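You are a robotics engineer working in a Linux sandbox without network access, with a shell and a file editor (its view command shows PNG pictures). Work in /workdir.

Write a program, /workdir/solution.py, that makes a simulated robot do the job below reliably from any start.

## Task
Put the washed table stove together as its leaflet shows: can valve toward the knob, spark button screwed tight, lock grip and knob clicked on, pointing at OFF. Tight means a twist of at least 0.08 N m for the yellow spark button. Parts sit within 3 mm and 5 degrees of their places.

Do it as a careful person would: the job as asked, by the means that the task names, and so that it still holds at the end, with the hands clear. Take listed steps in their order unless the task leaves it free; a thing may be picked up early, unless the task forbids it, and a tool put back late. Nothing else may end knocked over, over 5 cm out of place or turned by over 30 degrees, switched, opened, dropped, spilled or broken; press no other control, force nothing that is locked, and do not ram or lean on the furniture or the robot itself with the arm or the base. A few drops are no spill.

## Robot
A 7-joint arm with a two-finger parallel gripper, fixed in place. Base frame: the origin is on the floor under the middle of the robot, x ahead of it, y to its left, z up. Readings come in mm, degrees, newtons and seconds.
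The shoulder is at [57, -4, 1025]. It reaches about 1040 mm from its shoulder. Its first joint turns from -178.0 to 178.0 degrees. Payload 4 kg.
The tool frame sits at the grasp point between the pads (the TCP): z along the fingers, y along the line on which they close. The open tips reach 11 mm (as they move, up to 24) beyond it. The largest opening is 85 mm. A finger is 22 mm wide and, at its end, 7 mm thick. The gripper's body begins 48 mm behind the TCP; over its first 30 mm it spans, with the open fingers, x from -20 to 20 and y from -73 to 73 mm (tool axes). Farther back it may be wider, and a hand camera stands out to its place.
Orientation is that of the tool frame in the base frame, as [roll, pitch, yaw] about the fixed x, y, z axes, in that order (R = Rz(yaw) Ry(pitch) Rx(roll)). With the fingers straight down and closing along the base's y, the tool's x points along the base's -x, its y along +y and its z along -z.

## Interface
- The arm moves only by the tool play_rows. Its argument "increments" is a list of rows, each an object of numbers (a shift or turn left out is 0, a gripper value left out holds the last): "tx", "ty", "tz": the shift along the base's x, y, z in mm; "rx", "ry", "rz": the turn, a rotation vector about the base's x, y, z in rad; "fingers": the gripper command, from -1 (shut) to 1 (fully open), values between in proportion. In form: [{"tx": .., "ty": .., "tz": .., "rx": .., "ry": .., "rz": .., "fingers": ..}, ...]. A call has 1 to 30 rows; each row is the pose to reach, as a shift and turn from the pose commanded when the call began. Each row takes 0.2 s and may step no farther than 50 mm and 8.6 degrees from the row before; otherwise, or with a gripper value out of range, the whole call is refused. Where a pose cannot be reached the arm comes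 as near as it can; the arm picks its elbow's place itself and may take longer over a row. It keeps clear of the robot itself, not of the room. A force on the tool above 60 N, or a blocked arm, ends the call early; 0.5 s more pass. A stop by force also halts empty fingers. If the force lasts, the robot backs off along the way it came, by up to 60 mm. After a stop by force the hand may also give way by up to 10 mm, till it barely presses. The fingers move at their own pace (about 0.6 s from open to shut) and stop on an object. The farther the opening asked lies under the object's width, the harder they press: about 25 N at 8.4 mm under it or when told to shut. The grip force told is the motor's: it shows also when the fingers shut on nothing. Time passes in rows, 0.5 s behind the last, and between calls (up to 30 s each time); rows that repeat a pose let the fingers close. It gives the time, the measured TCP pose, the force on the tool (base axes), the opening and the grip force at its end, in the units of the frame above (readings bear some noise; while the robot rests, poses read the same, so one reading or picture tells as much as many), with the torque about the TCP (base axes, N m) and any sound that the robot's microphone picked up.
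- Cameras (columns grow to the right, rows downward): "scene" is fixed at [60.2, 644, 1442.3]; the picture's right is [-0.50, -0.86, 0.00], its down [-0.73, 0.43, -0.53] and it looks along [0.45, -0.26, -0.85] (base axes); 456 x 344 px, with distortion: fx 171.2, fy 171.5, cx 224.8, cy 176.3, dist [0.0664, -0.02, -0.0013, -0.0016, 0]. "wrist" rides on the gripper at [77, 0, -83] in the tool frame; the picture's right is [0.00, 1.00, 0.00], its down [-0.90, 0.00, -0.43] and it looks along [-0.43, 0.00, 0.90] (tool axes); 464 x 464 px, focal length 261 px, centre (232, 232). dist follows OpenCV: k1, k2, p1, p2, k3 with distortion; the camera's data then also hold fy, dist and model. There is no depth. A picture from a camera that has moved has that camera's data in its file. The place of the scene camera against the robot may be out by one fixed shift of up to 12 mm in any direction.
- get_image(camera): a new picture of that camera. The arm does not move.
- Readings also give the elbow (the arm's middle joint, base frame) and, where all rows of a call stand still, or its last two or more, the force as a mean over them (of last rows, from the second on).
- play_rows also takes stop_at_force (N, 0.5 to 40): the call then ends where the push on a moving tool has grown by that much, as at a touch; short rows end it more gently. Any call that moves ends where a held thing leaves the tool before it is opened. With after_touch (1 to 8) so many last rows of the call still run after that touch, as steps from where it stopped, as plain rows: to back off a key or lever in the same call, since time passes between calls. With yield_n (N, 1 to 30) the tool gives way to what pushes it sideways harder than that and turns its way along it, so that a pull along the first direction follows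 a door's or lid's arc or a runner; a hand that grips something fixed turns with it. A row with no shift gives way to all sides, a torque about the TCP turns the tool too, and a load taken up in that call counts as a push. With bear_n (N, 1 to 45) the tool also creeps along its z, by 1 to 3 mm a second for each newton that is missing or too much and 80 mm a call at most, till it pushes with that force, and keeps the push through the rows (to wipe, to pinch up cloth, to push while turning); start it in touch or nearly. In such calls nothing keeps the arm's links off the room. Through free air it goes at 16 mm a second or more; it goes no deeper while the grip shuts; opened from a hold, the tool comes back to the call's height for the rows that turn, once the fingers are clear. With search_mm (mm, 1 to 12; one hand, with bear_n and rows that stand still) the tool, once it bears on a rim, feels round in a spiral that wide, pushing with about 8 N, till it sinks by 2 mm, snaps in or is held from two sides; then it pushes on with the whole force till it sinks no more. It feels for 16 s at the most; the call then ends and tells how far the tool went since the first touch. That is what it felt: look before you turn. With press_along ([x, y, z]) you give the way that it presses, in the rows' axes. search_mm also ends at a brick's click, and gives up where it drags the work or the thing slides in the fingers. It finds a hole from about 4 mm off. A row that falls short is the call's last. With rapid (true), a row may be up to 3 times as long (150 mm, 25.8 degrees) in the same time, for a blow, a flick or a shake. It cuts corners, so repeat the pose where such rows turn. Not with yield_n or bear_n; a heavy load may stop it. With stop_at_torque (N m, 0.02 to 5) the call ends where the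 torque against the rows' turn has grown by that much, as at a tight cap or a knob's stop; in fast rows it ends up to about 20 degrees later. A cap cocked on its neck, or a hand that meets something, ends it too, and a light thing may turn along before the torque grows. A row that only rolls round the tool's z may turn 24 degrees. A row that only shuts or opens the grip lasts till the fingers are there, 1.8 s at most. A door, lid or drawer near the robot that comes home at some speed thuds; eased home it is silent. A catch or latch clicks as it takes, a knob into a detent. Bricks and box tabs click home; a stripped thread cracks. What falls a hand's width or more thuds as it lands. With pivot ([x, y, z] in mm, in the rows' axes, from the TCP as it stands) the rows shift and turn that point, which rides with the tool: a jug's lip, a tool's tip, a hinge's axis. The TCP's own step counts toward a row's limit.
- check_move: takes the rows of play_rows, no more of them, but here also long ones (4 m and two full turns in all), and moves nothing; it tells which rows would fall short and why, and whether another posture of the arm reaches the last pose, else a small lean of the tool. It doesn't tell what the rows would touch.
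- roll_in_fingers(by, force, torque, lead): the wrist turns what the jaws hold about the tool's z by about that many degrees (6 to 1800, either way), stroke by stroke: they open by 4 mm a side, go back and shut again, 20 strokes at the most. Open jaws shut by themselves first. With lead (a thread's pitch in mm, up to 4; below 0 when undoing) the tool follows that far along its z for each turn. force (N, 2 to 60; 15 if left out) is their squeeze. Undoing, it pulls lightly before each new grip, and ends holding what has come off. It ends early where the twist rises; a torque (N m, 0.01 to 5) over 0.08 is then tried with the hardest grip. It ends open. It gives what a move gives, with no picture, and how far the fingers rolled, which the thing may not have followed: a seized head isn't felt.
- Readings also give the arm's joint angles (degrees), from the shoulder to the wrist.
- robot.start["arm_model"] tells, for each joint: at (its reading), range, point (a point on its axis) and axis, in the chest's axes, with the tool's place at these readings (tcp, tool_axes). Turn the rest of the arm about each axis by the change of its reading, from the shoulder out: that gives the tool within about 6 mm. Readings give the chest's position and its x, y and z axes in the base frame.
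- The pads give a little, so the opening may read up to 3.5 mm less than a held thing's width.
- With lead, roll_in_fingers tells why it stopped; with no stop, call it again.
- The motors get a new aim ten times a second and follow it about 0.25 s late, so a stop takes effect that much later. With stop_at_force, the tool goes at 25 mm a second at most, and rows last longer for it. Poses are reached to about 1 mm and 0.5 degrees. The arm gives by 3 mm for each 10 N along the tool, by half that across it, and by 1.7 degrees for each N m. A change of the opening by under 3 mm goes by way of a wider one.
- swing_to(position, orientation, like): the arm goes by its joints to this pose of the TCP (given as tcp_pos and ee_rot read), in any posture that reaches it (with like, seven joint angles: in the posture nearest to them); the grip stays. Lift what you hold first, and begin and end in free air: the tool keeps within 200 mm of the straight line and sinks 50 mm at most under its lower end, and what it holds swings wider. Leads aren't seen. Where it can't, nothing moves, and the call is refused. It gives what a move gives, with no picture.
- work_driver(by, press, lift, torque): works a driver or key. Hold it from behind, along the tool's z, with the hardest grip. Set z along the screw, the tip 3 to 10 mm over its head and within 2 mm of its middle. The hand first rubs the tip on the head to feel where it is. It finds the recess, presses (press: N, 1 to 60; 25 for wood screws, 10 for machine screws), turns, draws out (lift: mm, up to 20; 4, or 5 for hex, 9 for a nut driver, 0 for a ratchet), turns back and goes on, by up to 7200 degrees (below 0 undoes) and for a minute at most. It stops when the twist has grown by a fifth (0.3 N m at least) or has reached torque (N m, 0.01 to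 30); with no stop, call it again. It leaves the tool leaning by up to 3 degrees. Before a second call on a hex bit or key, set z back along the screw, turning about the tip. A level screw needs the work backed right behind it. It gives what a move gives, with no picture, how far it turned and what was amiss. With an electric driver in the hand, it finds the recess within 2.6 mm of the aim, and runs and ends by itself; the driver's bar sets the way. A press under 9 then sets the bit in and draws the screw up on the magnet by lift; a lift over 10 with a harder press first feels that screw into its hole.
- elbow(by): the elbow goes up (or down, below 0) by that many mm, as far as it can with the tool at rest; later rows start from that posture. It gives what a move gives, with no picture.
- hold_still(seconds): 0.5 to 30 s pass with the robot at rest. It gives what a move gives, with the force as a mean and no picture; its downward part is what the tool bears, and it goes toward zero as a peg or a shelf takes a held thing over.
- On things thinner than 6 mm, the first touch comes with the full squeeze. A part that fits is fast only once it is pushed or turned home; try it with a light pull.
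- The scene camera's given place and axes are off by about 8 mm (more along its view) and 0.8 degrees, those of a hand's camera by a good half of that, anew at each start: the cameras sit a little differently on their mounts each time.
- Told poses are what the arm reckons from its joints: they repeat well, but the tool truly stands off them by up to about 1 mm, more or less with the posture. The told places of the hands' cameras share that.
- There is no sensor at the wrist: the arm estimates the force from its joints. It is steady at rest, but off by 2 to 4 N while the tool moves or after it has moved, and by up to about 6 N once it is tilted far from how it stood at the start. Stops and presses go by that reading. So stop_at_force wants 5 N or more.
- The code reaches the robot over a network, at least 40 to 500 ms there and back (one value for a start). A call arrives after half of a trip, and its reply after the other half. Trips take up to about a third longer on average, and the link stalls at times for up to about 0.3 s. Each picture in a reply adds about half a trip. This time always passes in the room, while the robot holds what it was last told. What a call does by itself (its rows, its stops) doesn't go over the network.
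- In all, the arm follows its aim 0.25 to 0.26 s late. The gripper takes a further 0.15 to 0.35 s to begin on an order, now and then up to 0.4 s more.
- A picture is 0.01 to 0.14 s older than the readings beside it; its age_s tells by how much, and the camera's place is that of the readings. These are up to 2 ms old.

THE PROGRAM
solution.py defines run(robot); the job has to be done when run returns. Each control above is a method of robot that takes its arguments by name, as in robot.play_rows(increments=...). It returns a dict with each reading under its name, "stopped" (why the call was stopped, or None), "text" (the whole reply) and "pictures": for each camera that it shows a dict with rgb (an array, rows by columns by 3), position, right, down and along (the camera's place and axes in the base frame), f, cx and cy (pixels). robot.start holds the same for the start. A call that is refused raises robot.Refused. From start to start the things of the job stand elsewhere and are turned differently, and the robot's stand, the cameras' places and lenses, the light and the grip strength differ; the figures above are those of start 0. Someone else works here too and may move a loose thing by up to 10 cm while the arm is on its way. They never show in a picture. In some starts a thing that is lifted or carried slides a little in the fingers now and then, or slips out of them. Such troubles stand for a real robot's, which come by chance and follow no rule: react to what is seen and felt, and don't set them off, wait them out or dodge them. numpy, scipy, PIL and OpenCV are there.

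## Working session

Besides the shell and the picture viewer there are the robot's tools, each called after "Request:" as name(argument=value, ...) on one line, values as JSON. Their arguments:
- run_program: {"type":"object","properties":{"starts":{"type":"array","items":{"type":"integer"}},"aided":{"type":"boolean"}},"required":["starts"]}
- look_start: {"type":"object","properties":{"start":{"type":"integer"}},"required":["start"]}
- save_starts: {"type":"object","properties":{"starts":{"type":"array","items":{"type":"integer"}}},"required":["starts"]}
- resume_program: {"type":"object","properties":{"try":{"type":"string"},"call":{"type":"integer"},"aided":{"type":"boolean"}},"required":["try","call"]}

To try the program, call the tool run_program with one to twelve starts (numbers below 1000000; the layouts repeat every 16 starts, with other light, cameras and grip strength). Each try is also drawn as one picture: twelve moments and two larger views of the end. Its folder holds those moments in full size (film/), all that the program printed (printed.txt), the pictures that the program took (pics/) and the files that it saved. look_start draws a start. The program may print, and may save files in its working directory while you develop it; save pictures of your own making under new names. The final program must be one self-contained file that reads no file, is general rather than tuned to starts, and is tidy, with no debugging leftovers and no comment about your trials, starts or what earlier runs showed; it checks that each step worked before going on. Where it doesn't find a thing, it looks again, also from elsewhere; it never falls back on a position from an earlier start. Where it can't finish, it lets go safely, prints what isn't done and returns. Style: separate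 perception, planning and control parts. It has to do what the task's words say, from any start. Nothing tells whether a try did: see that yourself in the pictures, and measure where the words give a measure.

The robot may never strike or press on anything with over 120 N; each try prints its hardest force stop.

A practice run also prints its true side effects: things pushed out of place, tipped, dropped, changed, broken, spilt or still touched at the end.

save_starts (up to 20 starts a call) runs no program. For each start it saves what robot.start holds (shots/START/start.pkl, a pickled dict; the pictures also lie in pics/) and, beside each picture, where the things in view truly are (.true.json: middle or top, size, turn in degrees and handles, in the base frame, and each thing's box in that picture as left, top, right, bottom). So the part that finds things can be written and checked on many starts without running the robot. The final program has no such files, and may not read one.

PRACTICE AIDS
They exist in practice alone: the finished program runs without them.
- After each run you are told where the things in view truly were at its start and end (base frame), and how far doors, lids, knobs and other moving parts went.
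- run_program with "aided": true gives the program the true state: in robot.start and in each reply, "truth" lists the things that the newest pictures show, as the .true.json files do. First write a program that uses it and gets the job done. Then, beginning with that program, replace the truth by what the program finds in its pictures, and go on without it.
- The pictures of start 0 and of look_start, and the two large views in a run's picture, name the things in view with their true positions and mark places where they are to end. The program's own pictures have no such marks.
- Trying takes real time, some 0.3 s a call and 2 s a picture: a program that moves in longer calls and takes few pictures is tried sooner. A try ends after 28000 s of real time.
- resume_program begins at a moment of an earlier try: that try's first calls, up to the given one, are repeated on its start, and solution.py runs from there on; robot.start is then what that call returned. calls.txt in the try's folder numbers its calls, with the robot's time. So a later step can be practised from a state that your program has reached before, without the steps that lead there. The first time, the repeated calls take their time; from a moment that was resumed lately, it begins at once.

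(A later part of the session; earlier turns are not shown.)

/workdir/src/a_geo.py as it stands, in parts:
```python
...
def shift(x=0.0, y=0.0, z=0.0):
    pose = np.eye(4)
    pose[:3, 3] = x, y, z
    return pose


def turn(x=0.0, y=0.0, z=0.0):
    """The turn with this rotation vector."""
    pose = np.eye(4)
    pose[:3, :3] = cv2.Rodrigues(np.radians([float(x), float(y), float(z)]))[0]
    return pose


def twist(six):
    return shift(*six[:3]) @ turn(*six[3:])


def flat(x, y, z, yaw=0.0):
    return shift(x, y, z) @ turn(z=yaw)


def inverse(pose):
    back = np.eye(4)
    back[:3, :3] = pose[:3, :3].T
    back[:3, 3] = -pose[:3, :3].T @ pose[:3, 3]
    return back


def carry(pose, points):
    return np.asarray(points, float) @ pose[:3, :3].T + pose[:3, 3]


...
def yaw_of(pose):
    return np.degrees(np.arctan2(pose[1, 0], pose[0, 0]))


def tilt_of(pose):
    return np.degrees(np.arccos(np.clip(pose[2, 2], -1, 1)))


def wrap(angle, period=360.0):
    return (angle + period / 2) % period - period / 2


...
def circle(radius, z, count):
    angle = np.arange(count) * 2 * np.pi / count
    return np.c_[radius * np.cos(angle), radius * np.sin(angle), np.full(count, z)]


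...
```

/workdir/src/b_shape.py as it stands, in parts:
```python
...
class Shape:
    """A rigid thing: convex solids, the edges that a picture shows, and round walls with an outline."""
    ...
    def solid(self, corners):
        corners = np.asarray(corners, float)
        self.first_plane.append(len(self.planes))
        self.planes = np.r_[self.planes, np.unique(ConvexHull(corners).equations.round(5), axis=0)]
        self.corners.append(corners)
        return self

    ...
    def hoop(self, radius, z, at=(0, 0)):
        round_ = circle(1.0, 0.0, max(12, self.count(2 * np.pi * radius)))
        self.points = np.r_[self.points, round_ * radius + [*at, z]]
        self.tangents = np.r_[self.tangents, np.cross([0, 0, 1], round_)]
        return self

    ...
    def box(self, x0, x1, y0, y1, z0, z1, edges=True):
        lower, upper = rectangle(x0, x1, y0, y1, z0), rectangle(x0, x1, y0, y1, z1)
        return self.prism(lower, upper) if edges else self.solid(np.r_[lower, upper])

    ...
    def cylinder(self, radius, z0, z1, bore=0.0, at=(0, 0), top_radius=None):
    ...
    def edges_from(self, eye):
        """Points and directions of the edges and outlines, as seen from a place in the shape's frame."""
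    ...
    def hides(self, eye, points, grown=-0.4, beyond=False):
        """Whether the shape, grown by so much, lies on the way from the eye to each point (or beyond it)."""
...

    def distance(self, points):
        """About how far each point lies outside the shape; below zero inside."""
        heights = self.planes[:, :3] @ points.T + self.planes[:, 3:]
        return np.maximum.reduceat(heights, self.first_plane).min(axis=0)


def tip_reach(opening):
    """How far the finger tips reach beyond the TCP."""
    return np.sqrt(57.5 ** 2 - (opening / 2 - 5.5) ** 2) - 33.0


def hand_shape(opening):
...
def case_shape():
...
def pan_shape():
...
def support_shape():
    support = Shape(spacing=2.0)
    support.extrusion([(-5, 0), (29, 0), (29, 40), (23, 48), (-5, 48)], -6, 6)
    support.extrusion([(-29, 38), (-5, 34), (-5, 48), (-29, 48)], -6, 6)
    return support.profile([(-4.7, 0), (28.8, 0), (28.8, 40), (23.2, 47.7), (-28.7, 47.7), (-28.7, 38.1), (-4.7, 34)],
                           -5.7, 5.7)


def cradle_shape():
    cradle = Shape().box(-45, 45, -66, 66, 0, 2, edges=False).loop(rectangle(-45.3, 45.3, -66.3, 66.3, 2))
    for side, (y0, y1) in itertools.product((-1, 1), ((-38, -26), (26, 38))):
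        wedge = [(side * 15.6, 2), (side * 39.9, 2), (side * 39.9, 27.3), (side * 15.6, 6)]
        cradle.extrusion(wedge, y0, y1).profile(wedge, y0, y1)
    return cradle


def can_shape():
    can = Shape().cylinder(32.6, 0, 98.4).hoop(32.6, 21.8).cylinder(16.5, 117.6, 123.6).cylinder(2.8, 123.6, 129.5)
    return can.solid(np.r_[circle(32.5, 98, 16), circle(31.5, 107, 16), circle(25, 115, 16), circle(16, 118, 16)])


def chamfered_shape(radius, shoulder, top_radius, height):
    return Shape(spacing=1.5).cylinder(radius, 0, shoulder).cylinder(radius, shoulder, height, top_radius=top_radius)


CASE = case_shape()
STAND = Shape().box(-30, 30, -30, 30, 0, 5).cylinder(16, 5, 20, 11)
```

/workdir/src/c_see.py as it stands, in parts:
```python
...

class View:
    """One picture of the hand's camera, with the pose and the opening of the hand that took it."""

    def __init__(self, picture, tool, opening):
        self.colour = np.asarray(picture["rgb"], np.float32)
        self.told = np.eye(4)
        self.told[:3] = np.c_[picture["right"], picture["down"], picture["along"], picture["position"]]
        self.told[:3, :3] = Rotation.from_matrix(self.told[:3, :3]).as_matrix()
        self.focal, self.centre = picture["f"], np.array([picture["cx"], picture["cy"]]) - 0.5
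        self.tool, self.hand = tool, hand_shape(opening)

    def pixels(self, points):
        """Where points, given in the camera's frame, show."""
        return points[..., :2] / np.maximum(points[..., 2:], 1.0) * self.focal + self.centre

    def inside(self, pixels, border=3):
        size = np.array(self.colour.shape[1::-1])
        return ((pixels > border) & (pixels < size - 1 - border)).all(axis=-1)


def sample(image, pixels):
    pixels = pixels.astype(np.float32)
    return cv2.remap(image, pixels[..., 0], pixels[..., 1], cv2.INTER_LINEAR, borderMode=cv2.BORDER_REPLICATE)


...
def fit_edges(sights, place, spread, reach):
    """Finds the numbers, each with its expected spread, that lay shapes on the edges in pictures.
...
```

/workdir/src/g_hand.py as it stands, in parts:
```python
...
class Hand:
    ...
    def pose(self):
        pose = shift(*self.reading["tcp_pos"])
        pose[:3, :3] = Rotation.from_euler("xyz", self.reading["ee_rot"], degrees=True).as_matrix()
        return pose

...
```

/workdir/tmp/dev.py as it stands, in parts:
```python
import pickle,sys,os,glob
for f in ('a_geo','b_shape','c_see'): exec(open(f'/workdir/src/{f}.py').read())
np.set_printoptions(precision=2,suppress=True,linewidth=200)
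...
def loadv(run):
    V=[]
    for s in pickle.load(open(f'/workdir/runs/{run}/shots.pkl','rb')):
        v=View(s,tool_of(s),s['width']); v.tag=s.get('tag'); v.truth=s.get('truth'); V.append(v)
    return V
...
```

View /workdir/tmp/v.png

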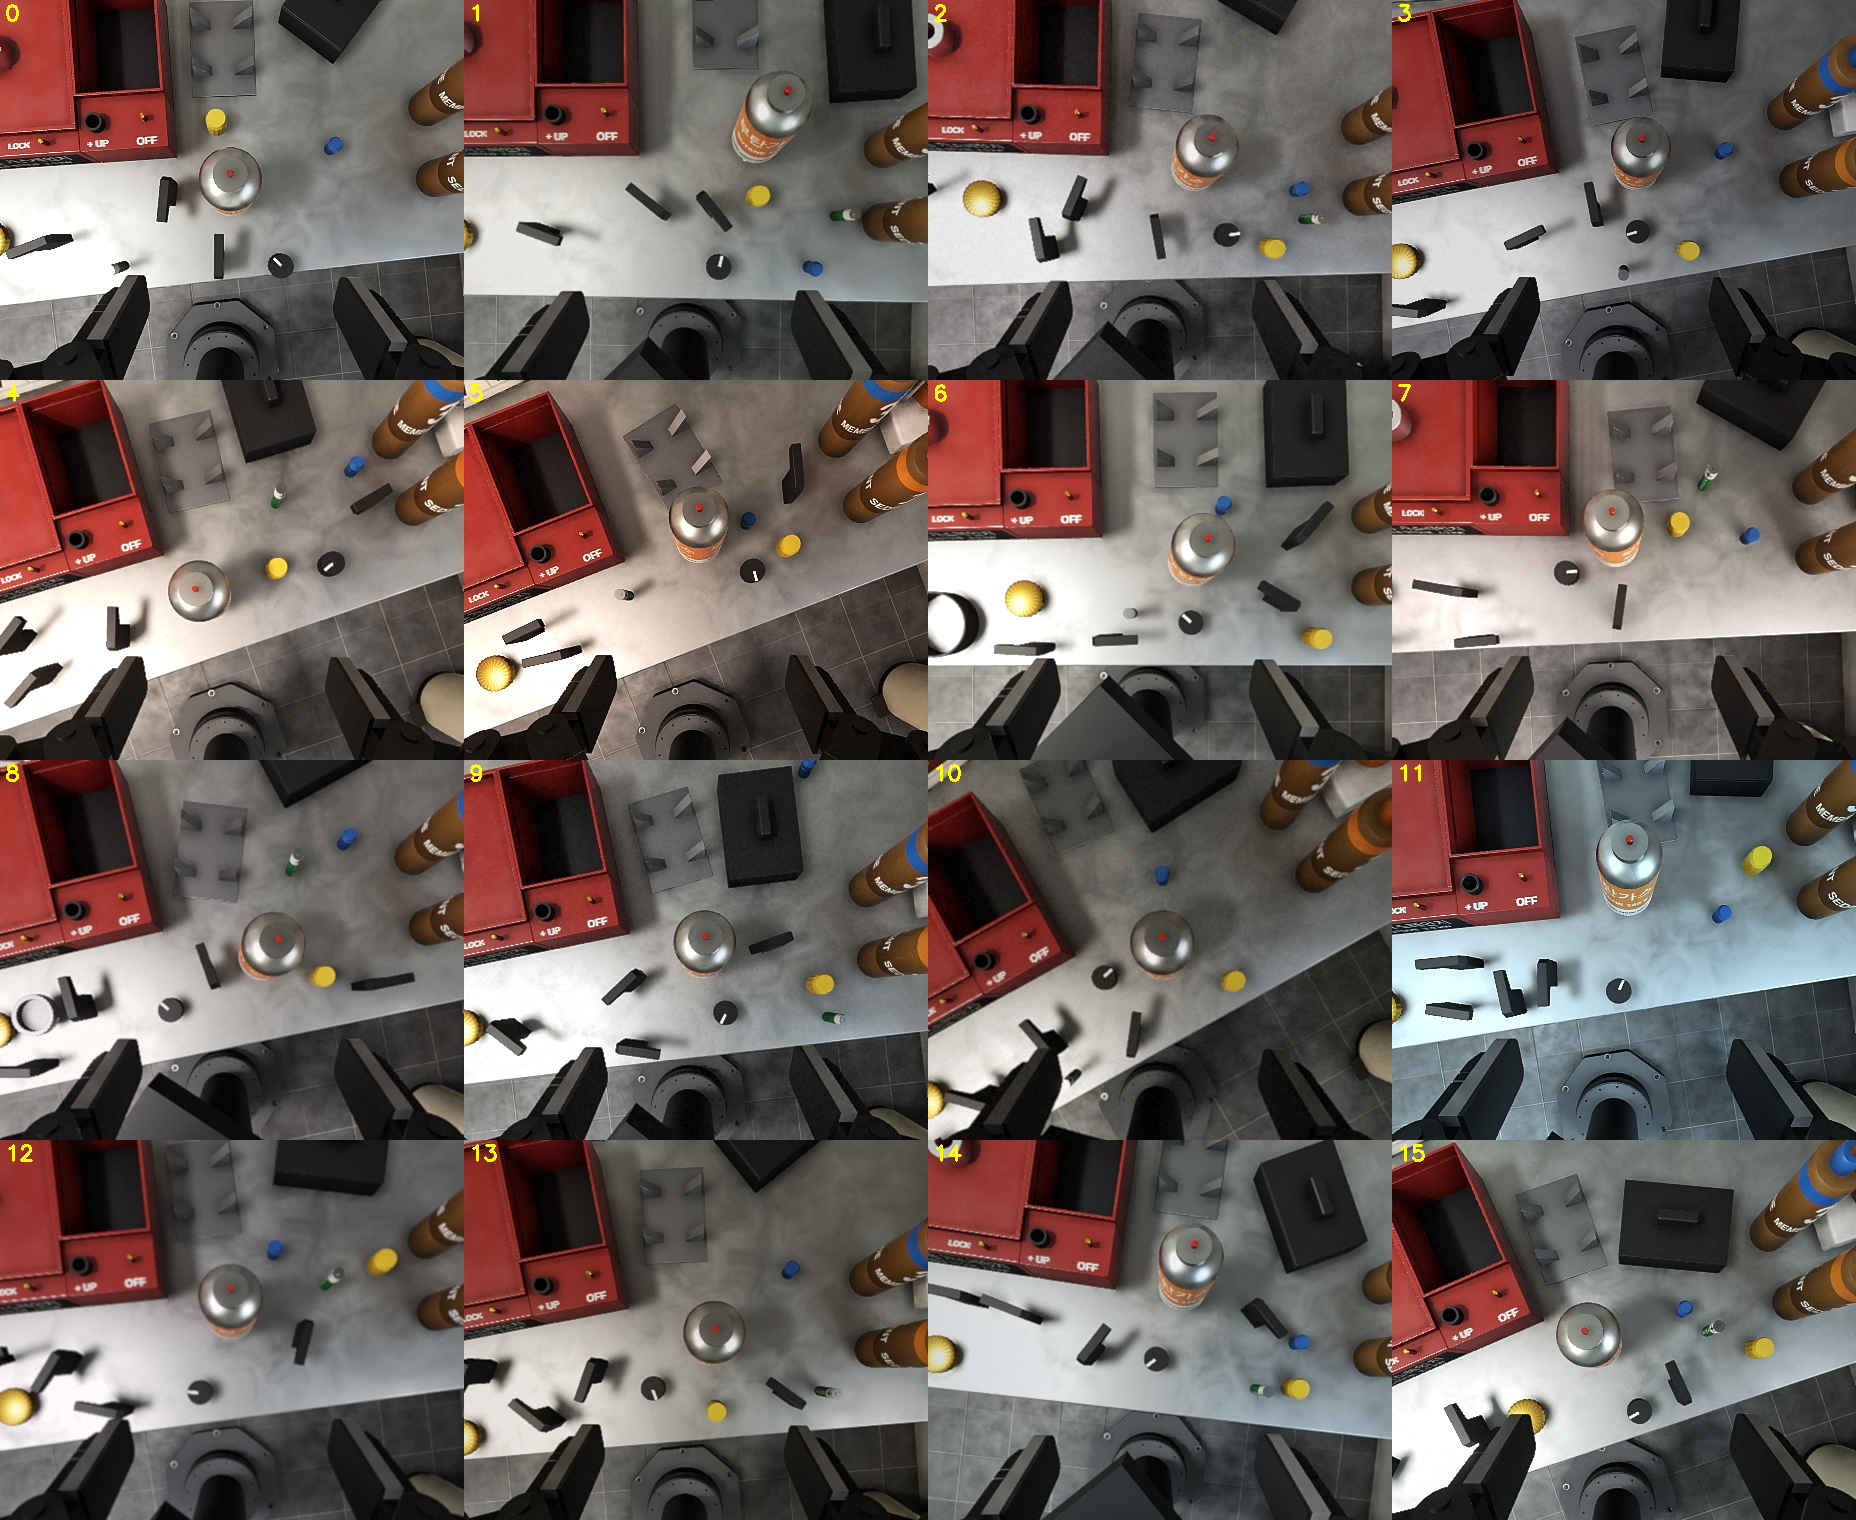

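```bash
cd /workdir && python3 - <<'E'
s=open('src/b_shape.py').read()
s=s[:s.index('CASE = case_shape()')]
s=s.replace('''def tip_reach(opening):''','''def lying(shape, lean):
    """The pose in which a shape rests on the table when it is turned over by this rotation."""
    corners = carry(lean, np.concatenate(shape.corners))
    middle = (corners.min(axis=0) + corners.max(axis=0)) / 2
    return shift(-middle[0], -middle[1], -corners[:, 2].min()) @ lean


def tip_reach(opening):''')
s=s.replace('''    def distance(self, points):''','''    def filling(self, count):
        """Points spread through the solids, the same ones at each call."""
        corners = np.concatenate(self.corners)
        points = np.random.default_rng(0).uniform(corners.min(axis=0), corners.max(axis=0), (20 * count, 3))
        return points[self.distance(points) < -0.3][:count]

    def distance(self, points):''')
s+='''class Kind:
    """A kind of thing: its shape, its colour, and the ways in which it can rest on the table.

    period is the turn about its z after which it looks the same, 0 for a round thing.
    coloured is the range of heights that bears the colour, and cover the share of it that shows the colour.
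    """

    def __init__(self, name, shape, tint, period=0, coloured=(0, 999), cover=0.7, leans=()):
        self.name, self.shape, self.tint, self.period, self.cover = name, shape, tint, period, cover
        filling = shape.filling(150)
        self.marks = filling[(filling[:, 2] > coloured[0]) & (filling[:, 2] < coloured[1])][:24]
        self.radius = np.linalg.norm(np.concatenate(shape.corners)[:, :2], axis=1).max()
        self.rests = [np.eye(4)] + [lying(shape, turn(*lean)) for lean in leans]


SIDE, BACK = (90, 0, 0), (180, 0, 0)
CASE = Kind("stove case", case_shape(), "red", 360, coloured=(40, 58))
STAND = Kind("drying stand", Shape().box(-30, 30, -30, 30, 0, 5).cylinder(16, 5, 20, 11), "grey", 90)
PAN = Kind("drip pan", pan_shape(), "grey", 90)
HEAD = Kind("burner head", Shape(spacing=2).cylinder(9.7, 0, 21).cylinder(26.5, 21, 25).cylinder(26.8, 25, 33.5, 20.7),
            "grey", leans=[(50, 0, 0)])
CAP = Kind("burner cap", Shape(spacing=2).cylinder(19.5, 0, 6).cylinder(25.7, 6, 13.5)
           .solid(np.r_[circle(25, 13.5, 16), circle(8, 16, 16)]), "yellow")
RING = Kind("wind ring", Shape().cylinder(43.9, 0, 26, 41.4), "black", cover=0.5)
SUPPORT = Kind("pot support", support_shape(), "black", 360)
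CRADLE = Kind("can cradle", cradle_shape(), "grey", 180)
CAN = Kind("gas can", can_shape(), "orange", coloured=(20, 60), cover=0.2)
COVER = Kind("can cover", Shape().box(-48.5, 48.5, -70, 70, 0, 29).box(-6, 6, -25, 25, 29, 45), "black", 180)
BATTERY = Kind("battery", Shape(spacing=1.5).cylinder(7, 0, 49.5).hoop(7, 36), "green", coloured=(0, 28), cover=0.3)
BUTTON = Kind("spark button", chamfered_shape(13.8, 24, 11.5, 27), "yellow")
LOCK = Kind("lock grip", chamfered_shape(9.8, 19.5, 6.7, 24.6), "blue")
KNOB = Kind("gas knob", chamfered_shape(17, 13, 16, 18.5), "black")
'''
open('src/b_shape.py','w').write(s)

s=open('src/c_see.py').read()
s=s.replace('''class View:
    """One picture of the hand's camera, with the pose and the opening of the hand that took it."""

    def __init__(self, picture, tool, opening):
        self.colour = np.asarray(picture["rgb"], np.float32)
''','''HUES = {"red": (358, 12, 0.42), "orange": (22, 11, 0.38), "yellow": (47, 13, 0.35), "green": (135, 40, 0.3),
        "blue": (216, 18, 0.5)}


def ramp(value, zero, one):
    return np.clip((value - zero) / (one - zero), 0, 1)


class View:
    """One picture, with the pose and the opening that the hand had when it was taken."""

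    def __init__(self, picture, tool, opening):
        self.colour = np.asarray(picture["rgb"], np.float32)
        if "dist" in picture:
            lens = np.array([[picture["f"], 0, picture["cx"]], [0, picture["f"], picture["cy"]], [0, 0, 1]])
            self.colour = cv2.undistort(self.colour, lens, np.array(picture["dist"]))
''')
s=s.replace('''        self.tool, self.hand = tool, hand_shape(opening)
''','''        self.tool, self.hand, self.camera = tool, hand_shape(opening), self.told
        self.cache = {}
''')
s=s.replace('''def sample(image, pixels):''','''    def project(self, points):
        return self.pixels(carry(inverse(self.camera), points))

    def silhouette(self, shape, pose):
        mask = np.zeros(self.colour.shape[:2], np.uint8)
        for corners in shape.corners:
            ahead = carry(inverse(self.camera) @ pose, corners)
            if ahead[:, 2].max() > 15:
                ahead[:, 2] = np.maximum(ahead[:, 2], 15)
                cv2.fillConvexPoly(mask, cv2.convexHull(np.rint(self.pixels(ahead)).astype(np.int32)), 1)
        return mask

    def open_area(self):
        """The pixels that do not show the hand."""
        if "open" not in self.cache:
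            self.cache["open"] = 1 - cv2.dilate(self.silhouette(self.hand, self.tool), np.ones((11, 11), np.uint8))
        return self.cache["open"].astype(np.float32)

    def tint(self, name):
        """For each pixel, from 0 to 1, how well it has the colour, whatever the cast of the picture."""
        if "hsv" not in self.cache:
            colour, gain = cv2.GaussianBlur(self.colour, (0, 0), 0.6), np.ones(3, np.float32)
            some = colour[::4, ::4].reshape(-1, 3)
            for widest in (0.3, 0.12):
                top = (some * gain).max(axis=1)
                greys = some[(np.ptp(some * gain, axis=1) < widest * top) & (top > 50) & (top < 240)]
                if len(greys) > 200:
                    gain = np.median(greys.mean(axis=1, keepdims=True) / greys, axis=0)
            hue, saturation, value = cv2.split(cv2.cvtColor(np.minimum(colour * gain, 255), cv2.COLOR_RGB2HSV))
            self.cache["hsv"] = hue, saturation * value / (value + 8), value
        if name not in self.cache:
            hue, saturation, value = self.cache["hsv"]
            if name == "black":
                tint = ramp(value, 95, 65) * ramp(saturation, 0.45, 0.3)
            elif name == "grey":
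                tint = ramp(value, 45, 65) * ramp(saturation, 0.26, 0.16)
            else:
                middle, width, least = HUES[name]
                tint = ramp(np.abs(wrap(hue - middle)), width + 4, width - 2) * ramp(saturation, least - 0.1, least)
            self.cache[name] = tint.astype(np.float32)
        return self.cache[name]


def sample(image, pixels):''').replace('''.all(axis=-1)


    def project''','''.all(axis=-1)

    def project''')
open('src/c_see.py','w').write(s)
open('src/d_find.py','w').write('''

class Chart:
    """What several pictures agree on in level layers over a rectangle of the table: edges and colours."""
    CELL, LAYER = 3.0, 3.0

    def __init__(self, views, frame, half_x, half_y):
        self.views, self.layers = views, {}
        self.size = np.array([int(2 * half_x / self.CELL), int(2 * half_y / self.CELL)])
        self.corner = frame @ shift(-half_x, -half_y)

    def warp(self, view, image, level, fineness, border=cv2.BORDER_CONSTANT):
        """The image of a view, laid on a layer with so many samples along a cell."""
        seen, step = inverse(view.camera) @ self.corner @ shift(z=level * self.LAYER), self.CELL / fineness
        seen = seen @ shift((step - self.CELL) / 2, (step - self.CELL) / 2)
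        lens = np.array([[view.focal, 0, view.centre[0]], [0, view.focal, view.centre[1]], [0, 0, 1]])
        return cv2.warpPerspective(image, lens @ (seen[:3, [0, 1, 3]] * [step, step, 1]), tuple(self.size * fineness),
                                   flags=cv2.INTER_LINEAR | cv2.WARP_INVERSE_MAP, borderMode=border)

    def weights(self, level):
        """How much each view counts in each cell: the more, the finer it shows the cell."""
        if ("weights", level) not in self.layers:
            columns, rows = np.meshgrid(*(np.arange(count, dtype=np.float32) * self.CELL for count in self.size))
            weights = []
            for view in self.views:
                seen = (inverse(view.camera) @ self.corner @ shift(z=level * self.LAYER)).astype(np.float32)
                x, y, z = inverse(seen)[:3, 3].astype(np.float32)
                ahead = seen[2, 0] * columns + seen[2, 1] * rows + seen[2, 3] > 30
                steepness = z * z / ((columns - x) ** 2 + (rows - y) ** 2 + z * z)
                weights.append(self.warp(view, view.open_area(), level, 1) * ahead * steepness ** 1.5)
            total = sum(weights) + 0.15
            self.layers["weights", level] = [weight / total for weight in weights]
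        return self.layers["weights", level]

    def edges(self, level):
        """The strength of edges times the cosine and the sine of twice the angle of their normals."""
        if ("edges", level) not in self.layers:
            total = np.zeros((2, *self.size[::-1]), np.float32)
            for view, weight in zip(self.views, self.weights(level // 4 * 4 + 2)):
                rows, columns = np.flatnonzero(weight.any(axis=1)), np.flatnonzero(weight.any(axis=0))
                if not len(rows):
                    continue
                rows, columns = slice(rows[0], rows[-1] + 1), slice(columns[0], columns[-1] + 1)
                image = self.warp(view, view.colour, level, 2, cv2.BORDER_REPLICATE)
                image = image[2 * rows.start:2 * rows.stop, 2 * columns.start:2 * columns.stop]
                dx, dy = (cv2.Sobel(image, -1, 1 - k, k, scale=1 / 8) for k in (0, 1))
                xx, yy, xy = (cv2.transform(a * b, np.full((1, 3), 1 / 3)) for a, b in ((dx, dx), (dy, dy), (dx, dy)))
                strength = xx + yy + 5.0 ** 2
                for layer, part in zip(total, (xx - yy, 2 * xy)):
                    small = cv2.resize(part / strength, weight[rows, columns].shape[::-1], interpolation=cv2.INTER_AREA)
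                    layer[rows, columns] += small * weight[rows, columns]
            self.layers["edges", level] = total
        return self.layers["edges", level]

    def tint(self, name, level):
        if (name, level) not in self.layers:
            self.layers[name, level] = sum(self.warp(view, view.tint(name), level, 1) * weight
                                           for view, weight in zip(self.views, self.weights(level // 4 * 4 + 2)))
        return self.layers[name, level]

    def gather(self, terms):
        """For each cell the sum of weight times layer at so far from the cell, over (layer, offset, weight)."""
        total = np.zeros(self.size[::-1], np.float32)
        width, height = self.size
        for layer, (x, y), weight in terms:
            x, y = int(round(x / self.CELL)), int(round(y / self.CELL))
            if abs(x) < width and abs(y) < height:
                part = total[max(-y, 0):height - max(y, 0), max(-x, 0):width - max(x, 0)]
                cv2.scaleAdd(layer[max(y, 0):height + min(y, 0), max(x, 0):width + min(x, 0)], float(weight), part, part)
        return total

    @staticmethod
    def template(kind, rest):
        """Edge points of a resting thing, their directions and how well they show from above."""
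        eyes = carry(inverse(rest), np.r_[circle(170, 350, 6), [[0, 0, 350]]])
        points, tangents = kind.shape.edges_from(eyes[-1])
        shown = np.mean([~kind.shape.hides(eye, points) for eye in eyes], axis=0)
        points, tangents = carry(rest, points), tangents @ rest[:3, :3].T
        weights = shown * (1 - tangents[:, 2] ** 2) ** 2
        chosen = np.flatnonzero(weights > 0.3)
        chosen = chosen[np.linspace(0, len(chosen) - 1, min(len(chosen), 120)).astype(int)]
        return points[chosen], np.arctan2(tangents[chosen, 1], tangents[chosen, 0]), weights[chosen] / weights[chosen].sum()

    def search(self, kind, rest, count):
        """The likeliest places of a kind of thing in this rest, as (score, pose)."""
        points, directions, weights = self.template(kind, rest)
        marks = carry(rest, kind.marks[:12])
        period = kind.period if tilt_of(rest) < 1 else 360
        steps = max(1, int(np.radians(period) * np.linalg.norm(points[:, :2], axis=1).max() / 4))
        best, best_yaw = np.zeros((2, *self.size[::-1]), np.float32)
        for yaw in np.arange(steps) * period / steps:
            terms = []
            for point, direction, weight in zip(carry(turn(z=yaw), points), directions + np.radians(yaw), weights):
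                cosine, sine = self.edges(int(round(point[2] / self.LAYER)))
                terms += [(cosine, point[:2], -weight * np.cos(2 * direction)),
                          (sine, point[:2], -weight * np.sin(2 * direction))]
            colour = self.gather((self.tint(kind.tint, int(mark[2] / self.LAYER) // 2 * 2 + 1), mark[:2], 1 / len(marks))
                                 for mark in carry(turn(z=yaw), marks))
            score = self.gather(terms) * np.minimum(colour / kind.cover, 1)
            best_yaw[score > best], best = yaw, np.maximum(best, score)
        rows, columns = np.nonzero((best == ndimage.maximum_filter(best, 5)) & (best > 0.02))
        order = np.argsort(-best[rows, columns])[:count]
        return [(best[row, column], self.corner @ flat(column * self.CELL, row * self.CELL, 0, best_yaw[row, column]) @ rest)
                for row, column in zip(rows[order], columns[order])]
''')
s=open('tmp/dev.py').read().replace("('a_geo','b_shape','c_see')","('a_geo','b_shape','c_see','d_find')")
s+='''
def survey(n): return loadv(glob.glob(f'/workdir/runs/00[678]_start{n}')[0].split('/')[-1])
KEY={'pan':PAN,'burner head':HEAD,'burner cap':CAP,'wind ring':RING,'pot support':SUPPORT,'cradle':CRADLE,'gas can':CAN,'can cover':COVER,'battery':BATTERY,'spark':BUTTON,'lock grip':LOCK,'gas knob':KNOB,'stove case':CASE,'drying':STAND}
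def truths(V):
    out=[]
    for v in V:
        for t in v.truth:
            for k,K in KEY.items():
                if k in t['name'] and not any(K is K2 and np.linalg.norm(np.subtract(t['centre'],t2['centre']))<5 for K2,t2 in out): out.append((K,t))
    return out
'''
open('tmp/dev.py','w').write(s)
E
cat > tmp/t1.py <<'E'
from dev import *
import time
for n in map(int,sys.argv[1:]):
    V=survey(n); T=truths(V); c=[t for K,t in T if K is CASE][0]; stove=flat(*c['centre'][:2],740,c['yaw'])
    t0=time.time()
    def place(x):
        return [(shift(*x[12+3*i:15+3*i])@v.told@twist(x[6:12]),stove@twist(x[:6])) for i,v in enumerate(U)]
    U=[V[i] for i in (0,3,4,7,8,9,10)]
    x,cov,cnt=fit_edges([(v,CASE.shape,[]) for v in U],place,[3,3,3,.1,.1,1,4,4,4,.6,.6,.6]+[.3]*21,12)
    print(n,'calib',x[:12],np.sqrt(np.diag(cov))[:12],(cnt[:,1]/cnt[:,0]),round(time.time()-t0,1))
    for v in V: v.camera=v.told@twist(x[6:12])
    stove=stove@twist(x[:6]); ch=Chart(V,stove@shift(50,-50),580,330)
    for K in KEY.values():
        if K is CASE: continue
        t0=time.time(); C=sorted(sum([ch.search(K,r,7) for r in K.rests],[]),key=lambda c:-c[0])
        tt=[t for K2,t in T if K2 is K]
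        ok=[any(np.linalg.norm(p[:2,3]-t['centre'][:2])<(15 if K is HEAD else 6) for t in tt) for s,p in C]
        print(f'  {K.name:14s}',' '.join(f'{s:.2f}'+('*' if o else ' ') for (s,p),o in list(zip(C,ok))[:7]),f'{time.time()-t0:.1f}s')
E
cd tmp && python3 t1.py 0 2 7
```

```text
0 calib [ 0.53  0.37 -0.11  0.07 -0.08  0.28 -5.47  1.82 -0.62  0.03  0.3  -0.64] [0.16 0.19 0.66 0.04 0.03 0.05 0.22 0.32 0.63 0.03 0.03 0.05] [0.9  0.89 0.87 0.87 0.89 0.88 0.91] 0.3
  drip pan       0.55* 0.19  0.17  0.17  0.16  0.16  0.13  0.5s
  burner head    0.44  0.42  0.41  0.41  0.41  0.40  0.39  0.7s
  burner cap     0.58* 0.19  0.06  0.05  0.04  0.03  0.02  0.1s
  wind ring      0.73* 0.20  0.18  0.17  0.17  0.15  0.14  0.1s
  pot support    0.62* 0.54* 0.54* 0.54* 0.38  0.32  0.31  0.1s
  can cradle     0.40* 0.24  0.23  0.23  0.23  0.22  0.22  0.2s
  gas can        0.41* 0.25  0.24  0.10  0.10  0.09  0.09  0.2s
  can cover      0.45* 0.27  0.25  0.24  0.22  0.21  0.21  0.3s
  battery        0.30* 0.03  0.1s
  spark button   0.64* 0.33  0.25  0.06  0.06  0.06  0.05  0.0s
  lock grip      0.51* 0.17  0.03  0.02  0.02  0.02  0.02  0.1s
  gas knob       0.47* 0.19  0.16  0.15  0.15  0.14  0.14  0.0s
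  drying stand   0.56* 0.25  0.25  0.23  0.22  0.22  0.22  0.1s
2 calib [-0.05  1.25  0.31  0.13 -0.02 -0.29 -0.95 -0.83 -3.7  -0.05 -0.02  0.06] [0.17 0.17 0.62 0.04 0.03 0.05 0.22 0.29 0.59 0.03 0.03 0.05] [0.85 0.79 0.78 0.78 0.85 0.84 0.87] 0.3
  drip pan       0.60* 0.23  0.20  0.19  0.18  0.17  0.15  0.5s
  burner head    0.50* 0.46  0.44  0.43  0.43  0.43  0.42  0.6s
  burner cap     0.54* 0.15  0.10  0.05  0.04  0.04  0.03  0.1s
  wind ring      0.77* 0.20  0.19  0.18  0.17  0.17  0.17  0.1s
  pot support    0.61* 0.58* 0.57* 0.57* 0.33  0.30  0.30  0.1s
  can cradle     0.35* 0.27  0.26  0.25  0.25  0.22  0.22  0.2s
  gas can        0.35* 0.24  0.24  0.11  0.09  0.09  0.08  0.2s
  can cover      0.43* 0.29  0.25  0.21  0.20  0.20  0.18  0.3s
  battery        0.34* 0.03  0.1s
  spark button   0.62* 0.18  0.17  0.13  0.07  0.07  0.05  0.0s
  lock grip      0.57* 0.20  0.03  0.03  0.03  0.02  0.02  0.1s
  gas knob       0.51* 0.20  0.18  0.18  0.17  0.16  0.15  0.0s
  drying stand   0.45* 0.23  0.22  0.22  0.22  0.22  0.21  0.1s
7 calib [ 0.71  0.14 -0.3   0.12 -0.05 -0.09  0.5   0.75 -4.69 -0.16  0.15 -0.01] [0.17 0.17 0.62 0.04 0.03 0.05 0.23 0.3  0.59 0.03 0.03 0.05] [0.88 0.84 0.78 0.84 0.86 0.85 0.86] 0.3
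  drip pan       0.62* 0.21  0.20  0.20  0.19  0.17  0.15  0.5s
  burner head    0.52  0.51* 0.51  0.49  0.48  0.48  0.47  0.7s
  burner cap     0.58* 0.21  0.07  0.05  0.05  0.03  0.03  0.1s
  wind ring      0.76* 0.25  0.24  0.22  0.21  0.21  0.20  0.1s
  pot support    0.70* 0.61* 0.56* 0.54* 0.33  0.32  0.31  0.1s
  can cradle     0.38* 0.26  0.26  0.24  0.24  0.24  0.23  0.3s
  gas can        0.41* 0.25  0.24  0.21  0.11  0.11  0.11  0.2s
  can cover      0.47* 0.27  0.27  0.26  0.26  0.25  0.25  0.3s
  battery        0.32* 0.1s
  spark button   0.61* 0.32  0.22  0.16  0.10  0.09  0.06  0.0s
  lock grip      0.59* 0.22  0.05  0.03  0.02  0.02  0.1s
  gas knob       0.45* 0.18  0.16  0.15  0.15  0.15  0.15  0.0s
  drying stand   0.29  0.25  0.24  0.24  0.23  0.23  0.23  0.1s
```

```bash
cd /workdir && python3 - <<'E'
s=open('src/d_find.py').read()
s=s.replace('''        weights = shown * (1 - tangents[:, 2] ** 2) ** 2
        chosen = np.flatnonzero(weights > 0.3)
        chosen = chosen[np.linspace(0, len(chosen) - 1, min(len(chosen), 120)).astype(int)]
        return points[chosen], np.arctan2(tangents[chosen, 1], tangents[chosen, 0]), weights[chosen] / weights[chosen].sum()
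''','''        chosen = np.flatnonzero((shown > 0.3) & (np.abs(tangents[:, 2]) < 0.85))
        chosen = chosen[np.linspace(0, len(chosen) - 1, min(len(chosen), 150)).astype(int)]
        directions = np.arctan2(tangents[chosen, 1], tangents[chosen, 0])
        alike = np.cos(directions[:, None] - directions) ** 8 @ shown[chosen]
        weights = shown[chosen] / alike
        return points[chosen], directions, weights / weights.sum()
''')
s+='''

def likeness(kind, pose, views, hiders, counts):
    """From 0 to 1, how well the edges and the colour in the views bear out a thing at this pose."""
    marks, colours = carry(pose, kind.marks), []
    for view in views:
        pixels = view.project(marks)
        shown = view.inside(pixels) & (sample(view.open_area(), pixels[None])[0] > 0.9)
        for shape, place in hiders:
            shown &= ~shape.hides(carry(inverse(place), view.camera[:3, 3]), carry(inverse(place), marks))
        colours.extend(sample(view.tint(kind.tint), pixels[None])[0][shown])
    edges = counts[:, 1].sum() / (counts[:, 0].sum() + 10)
    return edges * min(1.0, np.sum(colours) / (len(colours) + 1) / kind.cover)


def settle(kind, pose, views, hiders, reach, spread=(4, 4, 0.3, 0, 0, 6)):
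    """Fits a thing that rests near this pose to the views; returns its pose and its likeness."""
    spread, middle = np.array(spread, float), shift(*pose[:3, 3])
    if not kind.period and tilt_of(pose) < 1:
        spread[5] = 0

    def moved(numbers):
        return middle @ twist(numbers) @ inverse(middle) @ pose

    numbers, _, counts = fit_edges([(view, kind.shape, hiders) for view in views],
                                   lambda numbers: [(view.camera, moved(numbers)) for view in views], spread, reach)
    return moved(numbers), likeness(kind, moved(numbers), views, hiders, counts)


def best_views(views, point, count):
    """The views that show this point largest."""
    showing = []
    for view in views:
        pixel = view.project(point)
        if view.inside(pixel, 8) and view.open_area()[int(pixel[1]), int(pixel[0])]:
            showing.append((np.linalg.norm(view.camera[:3, 3] - point), len(showing), view))
    return [view for _, _, view in sorted(showing)[:count]]
'''
open('src/d_find.py','w').write(s)
E
cat > tmp/t1.py <<'E'
from dev import *
import time
R={}
for n in map(int,sys.argv[1:]):
    V=survey(n); T=truths(V); c=[t for K,t in T if K is CASE][0]; stove=flat(*c['centre'][:2],740,c['yaw'])
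    def place(x):
        return [(shift(*x[12+3*i:15+3*i])@v.told@twist(x[6:12]),stove@twist(x[:6])) for i,v in enumerate(U)]
    U=[V[i] for i in (0,3,4,7,8,9,10)]
    x,cov,cnt=fit_edges([(v,CASE.shape,[]) for v in U],place,[3,3,3,.1,.1,1,4,4,4,.6,.6,.6]+[.3]*21,12)
    print(n,'calib',x[:12],(cnt[:,1]/cnt[:,0]).min())
    for v in V: v.camera=v.told@twist(x[6:12])
    stove=stove@twist(x[:6]); ch=Chart(V,stove@shift(50,-50),580,330); H=[(CASE.shape,stove)]
    for K in KEY.values():
        if K is CASE: continue
        C=sorted(sum([ch.search(K,r,6) for r in K.rests],[]),key=lambda c:-c[0])
        tt=[t for K2,t in T if K2 is K]; good=[];bad=[]
        for s,p in C:
            W=best_views(V,carry(p,K.marks.mean(0)),4)
            if not W: continue
            q,l=settle(K,p,W,H,3,(3,3,3 if K is HEAD else .3,0,0,5))
            mid=carry(q,[0,0,17 if K is HEAD else 0]); d=[np.linalg.norm(mid[:2]-t['centre'][:2]) for t in tt]
            if d and min(d)<5:
                t=tt[np.argmin(d)]; good.append((s,l,min(d),abs(wrap(yaw_of(q)-t['yaw'],K.period or 360)) if K.period or tilt_of(q)>5 else 0,n,tilt_of(q),mid[2]))
            else: bad.append((s,l,n,*carry(inverse(stove),mid)[:2].round()))
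        r=R.setdefault(K.name,([],[])); r[0].extend(good if K in(HEAD,SUPPORT) else good[:1]); r[1].extend(bad)
        if len(good)<len(tt): print('MISS',n,K.name)
for k,(g,b) in R.items():
    g=np.array(g);b=np.array(b)
    print(f'{k:14s} true min chart {g[:,0].min():.2f} like {g[:,1].min():.2f} err {g[:,2].max():.1f} yaw {g[:,3].max():.1f} | false max chart {b[:,0].max():.2f} like',b[np.argsort(-b[:,1])[:3]].tolist().__repr__()[:0],*b[np.argsort(-b[:,1])[:3]])
print(np.array(R['burner head'][0]))
E
cd tmp && time python3 t1.py $(seq 0 15)
```

```text
0 calib [ 0.53  0.37 -0.11  0.07 -0.08  0.28 -5.47  1.82 -0.62  0.03  0.3  -0.64] 0.8689502900130297
1 calib [-0.87 -1.62 -2.82 -0.26 -0.01  0.19 -2.51 -3.25  6.3  -0.14  0.51  0.23] 0.33446736004718025
2 calib [-0.05  1.25  0.31  0.13 -0.02 -0.29 -0.95 -0.83 -3.7  -0.05 -0.02  0.06] 0.779785333907179
3 calib [-3.92  2.59 -9.63  0.15  0.17 -0.25  5.1  -2.89  3.47  0.34 -1.12 -0.31] 0.29994340112581314
MISS 3 burner head
MISS 3 burner cap
MISS 3 wind ring
MISS 3 pot support
MISS 3 battery
MISS 3 spark button
MISS 3 lock grip
MISS 3 gas knob
4 calib [ 0.1   0.44 -0.46  0.03 -0.    0.22 -0.66  1.98 -4.77  0.58 -0.62 -0.01] 0.8131237327568214
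5 calib [-0.2   1.7  -4.39  0.18  0.17 -0.26 -2.08 -0.27 -3.71  0.05 -0.36  0.21] 0.4318856386693238
6 calib [ 0.34 -0.68 -0.52  0.08 -0.15  0.09  2.02  1.69  2.36  0.39  0.05 -0.25] 0.7756312444566118
7 calib [ 0.71  0.14 -0.3   0.12 -0.05 -0.09  0.5   0.75 -4.69 -0.16  0.15 -0.01] 0.7842388960808427
MISS 7 drying stand
8 calib [ 0.04  0.96 -0.38  0.13 -0.06 -0.49 -2.43  1.72  4.27  0.07 -0.11 -0.13] 0.7261486853217612
9 calib [ 1.35  0.78 -0.73  0.04 -0.1  -0.29 -0.11 -2.56 -1.76  0.28 -0.3   0.46] 0.8470331872377298
10 calib [ 0.19  0.71 -0.37  0.08 -0.07 -0.51  1.01 -2.01  6.24  0.05 -0.45 -0.09] 0.6876056314990896
11 calib [ 1.71  1.42  0.23 -0.07 -0.22 -0.05  2.74 -1.4   3.29 -0.69 -0.19 -0.27] 0.35854894346402233
12 calib [ 0.33  0.22  2.26  0.02 -0.14 -0.05 -0.09  0.68  2.01 -0.25  0.07  0.37] 0.25747995257329154
13 calib [-0.03  0.89 -0.08  0.14  0.02  0.12 -0.36 -2.89 -3.58 -0.2   0.37 -0.59] 0.7749470471575745
14 calib [-0.52 -0.66  1.5  -0.   -0.06 -0.19  1.12 -3.84  3.34 -0.01 -0.01  0.19] 0.529836163514868
15 calib [ 0.44  0.18 -0.45 -0.1  -0.03 -0.29 -2.82  1.71  4.88 -0.35 -0.21 -0.07] 0.38782183260407205
drip pan       true min chart 0.37 like 0.54 err 3.7 yaw 0.5 | false max chart 0.22 like  [   0.17    0.38    9.   -290.     70.  ] [   0.16    0.37    0.   -289.    -10.  ] [   0.2     0.37    1.   -332.     12.  ]
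burner head    true min chart 0.25 like 0.35 err 4.7 yaw 175.7 | false max chart 0.44 like  [   0.41    0.76    3.   -352.   -219.  ] [   0.42    0.63   11.   -345.   -239.  ] [   0.42    0.55    9.   -344.   -211.  ]
burner cap     true min chart 0.43 like 0.51 err 2.7 yaw 0.0 | false max chart 0.40 like  [   0.4     0.47    3.   -101.   -183.  ] [   0.05    0.2     0.   -523.   -162.  ] [  0.19   0.19   0.   210.   -53.  ]
wind ring      true min chart 0.56 like 0.35 err 4.0 yaw 0.0 | false max chart 0.48 like  [   0.48    0.49    3.   -229.    -89.  ] [   0.2     0.48    4.    151.   -380.  ] [   0.16    0.43    0.    352.   -382.  ]
pot support    true min chart 0.24 like 0.32 err 4.9 yaw 3.6 | false max chart 0.39 like  [  0.27   0.71   9.   190.   231.  ] [   0.28    0.52    7.    216.   -219.  ] [   0.39    0.5     3.    -84.   -251.  ]
can cradle     true min chart 0.23 like 0.42 err 4.1 yaw 0.6 | false max chart 0.26 like  [   0.21    0.49   11.   -379.   -318.  ] [  0.21   0.47   9.   232.   -48.  ] [   0.2     0.45   11.   -342.   -315.  ]
gas can        true min chart 0.28 like 0.48 err 4.6 yaw 0.0 | false max chart 0.29 like  [   0.22    0.44    5.    499.   -145.  ] [   0.24    0.42    9.    482.   -214.  ] [   0.24    0.42    9.    482.   -215.  ]
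can cover      true min chart 0.31 like 0.36 err 4.2 yaw 0.5 | false max chart 0.40 like  [  0.28   0.51   4.   342.    44.  ] [  0.26   0.5    8.   413.    91.  ] [  0.23   0.49   9.   347.   -12.  ]
battery        true min chart 0.14 like 0.63 err 4.9 yaw 0.0 | false max chart 0.11 like  [   0.03    0.47    0.     60.   -266.  ] [   0.06    0.42    6.   -518.     81.  ] [   0.08    0.41    8.   -526.     86.  ]
spark button   true min chart 0.49 like 0.47 err 2.5 yaw 0.0 | false max chart 0.34 like  [   0.24    0.55    0.   -102.   -194.  ] [   0.22    0.49    9.    -91.   -182.  ] [   0.21    0.46   11.    -95.   -195.  ]
lock grip      true min chart 0.33 like 0.45 err 3.1 yaw 0.0 | false max chart 0.27 like  [   0.27    0.53    3.    387.   -120.  ] [  0.13   0.33   3.   571.   -37.  ] [  0.18   0.29  11.   571.    33.  ]
gas knob       true min chart 0.30 like 0.46 err 2.5 yaw 0.0 | false max chart 0.35 like  [   0.35    0.61    3.    242.   -209.  ] [   0.2     0.48   15.   -373.    -79.  ] [   0.19    0.47    5.    598.   -272.  ]
drying stand   true min chart 0.39 like 0.52 err 4.4 yaw 0.6 | false max chart 0.53 like  [   0.49    0.82    9.   -346.   -131.  ] [   0.46    0.79   15.   -355.   -147.  ] [   0.53    0.76   13.   -344.    -94.  ]
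[[  0.37   0.7    0.6  169.06   0.    50.08 759.16]
 [  0.33   0.57   2.99 175.73   1.    50.2  759.06]
 [  0.49   0.84   1.38   0.     2.     0.13 757.59]
 [  0.39   0.51   4.73  46.62   2.    49.96 763.51]
 [  0.49   0.82   0.44   0.     4.     0.03 762.02]
 [  0.35   0.76   3.13 158.16   5.    49.79 747.98]
 [  0.25   0.45   3.66   0.     5.     0.25 747.9 ]
 [  0.53   0.77   1.11   0.     6.     0.17 756.33]
 [  0.5    0.86   0.52   0.     7.     0.13 761.83]
 [  0.54   0.69   1.2    0.     8.     0.14 756.11]
 [  0.51   0.89   0.65   0.     9.     0.11 756.79]
 [  0.44   0.65   0.89   0.    10.     0.11 762.34]
 [  0.48   0.74   1.98   0.    11.     0.23 761.31]
 [  0.45   0.54   0.69   0.    12.     0.14 764.95]
 [  0.49   0.69   1.05 172.69  13.    50.13 757.93]
 [  0.3    0.35   4.71   0.    13.     0.14 754.85]
 [  0.48   0.78   1.74   0.    14.     0.06 760.19]
 [  0.41   0.81   1.34 157.6   15.    50.1  757.56]]
real	1m17.279s
user	1m36.367s
sys	0m1.912s
```

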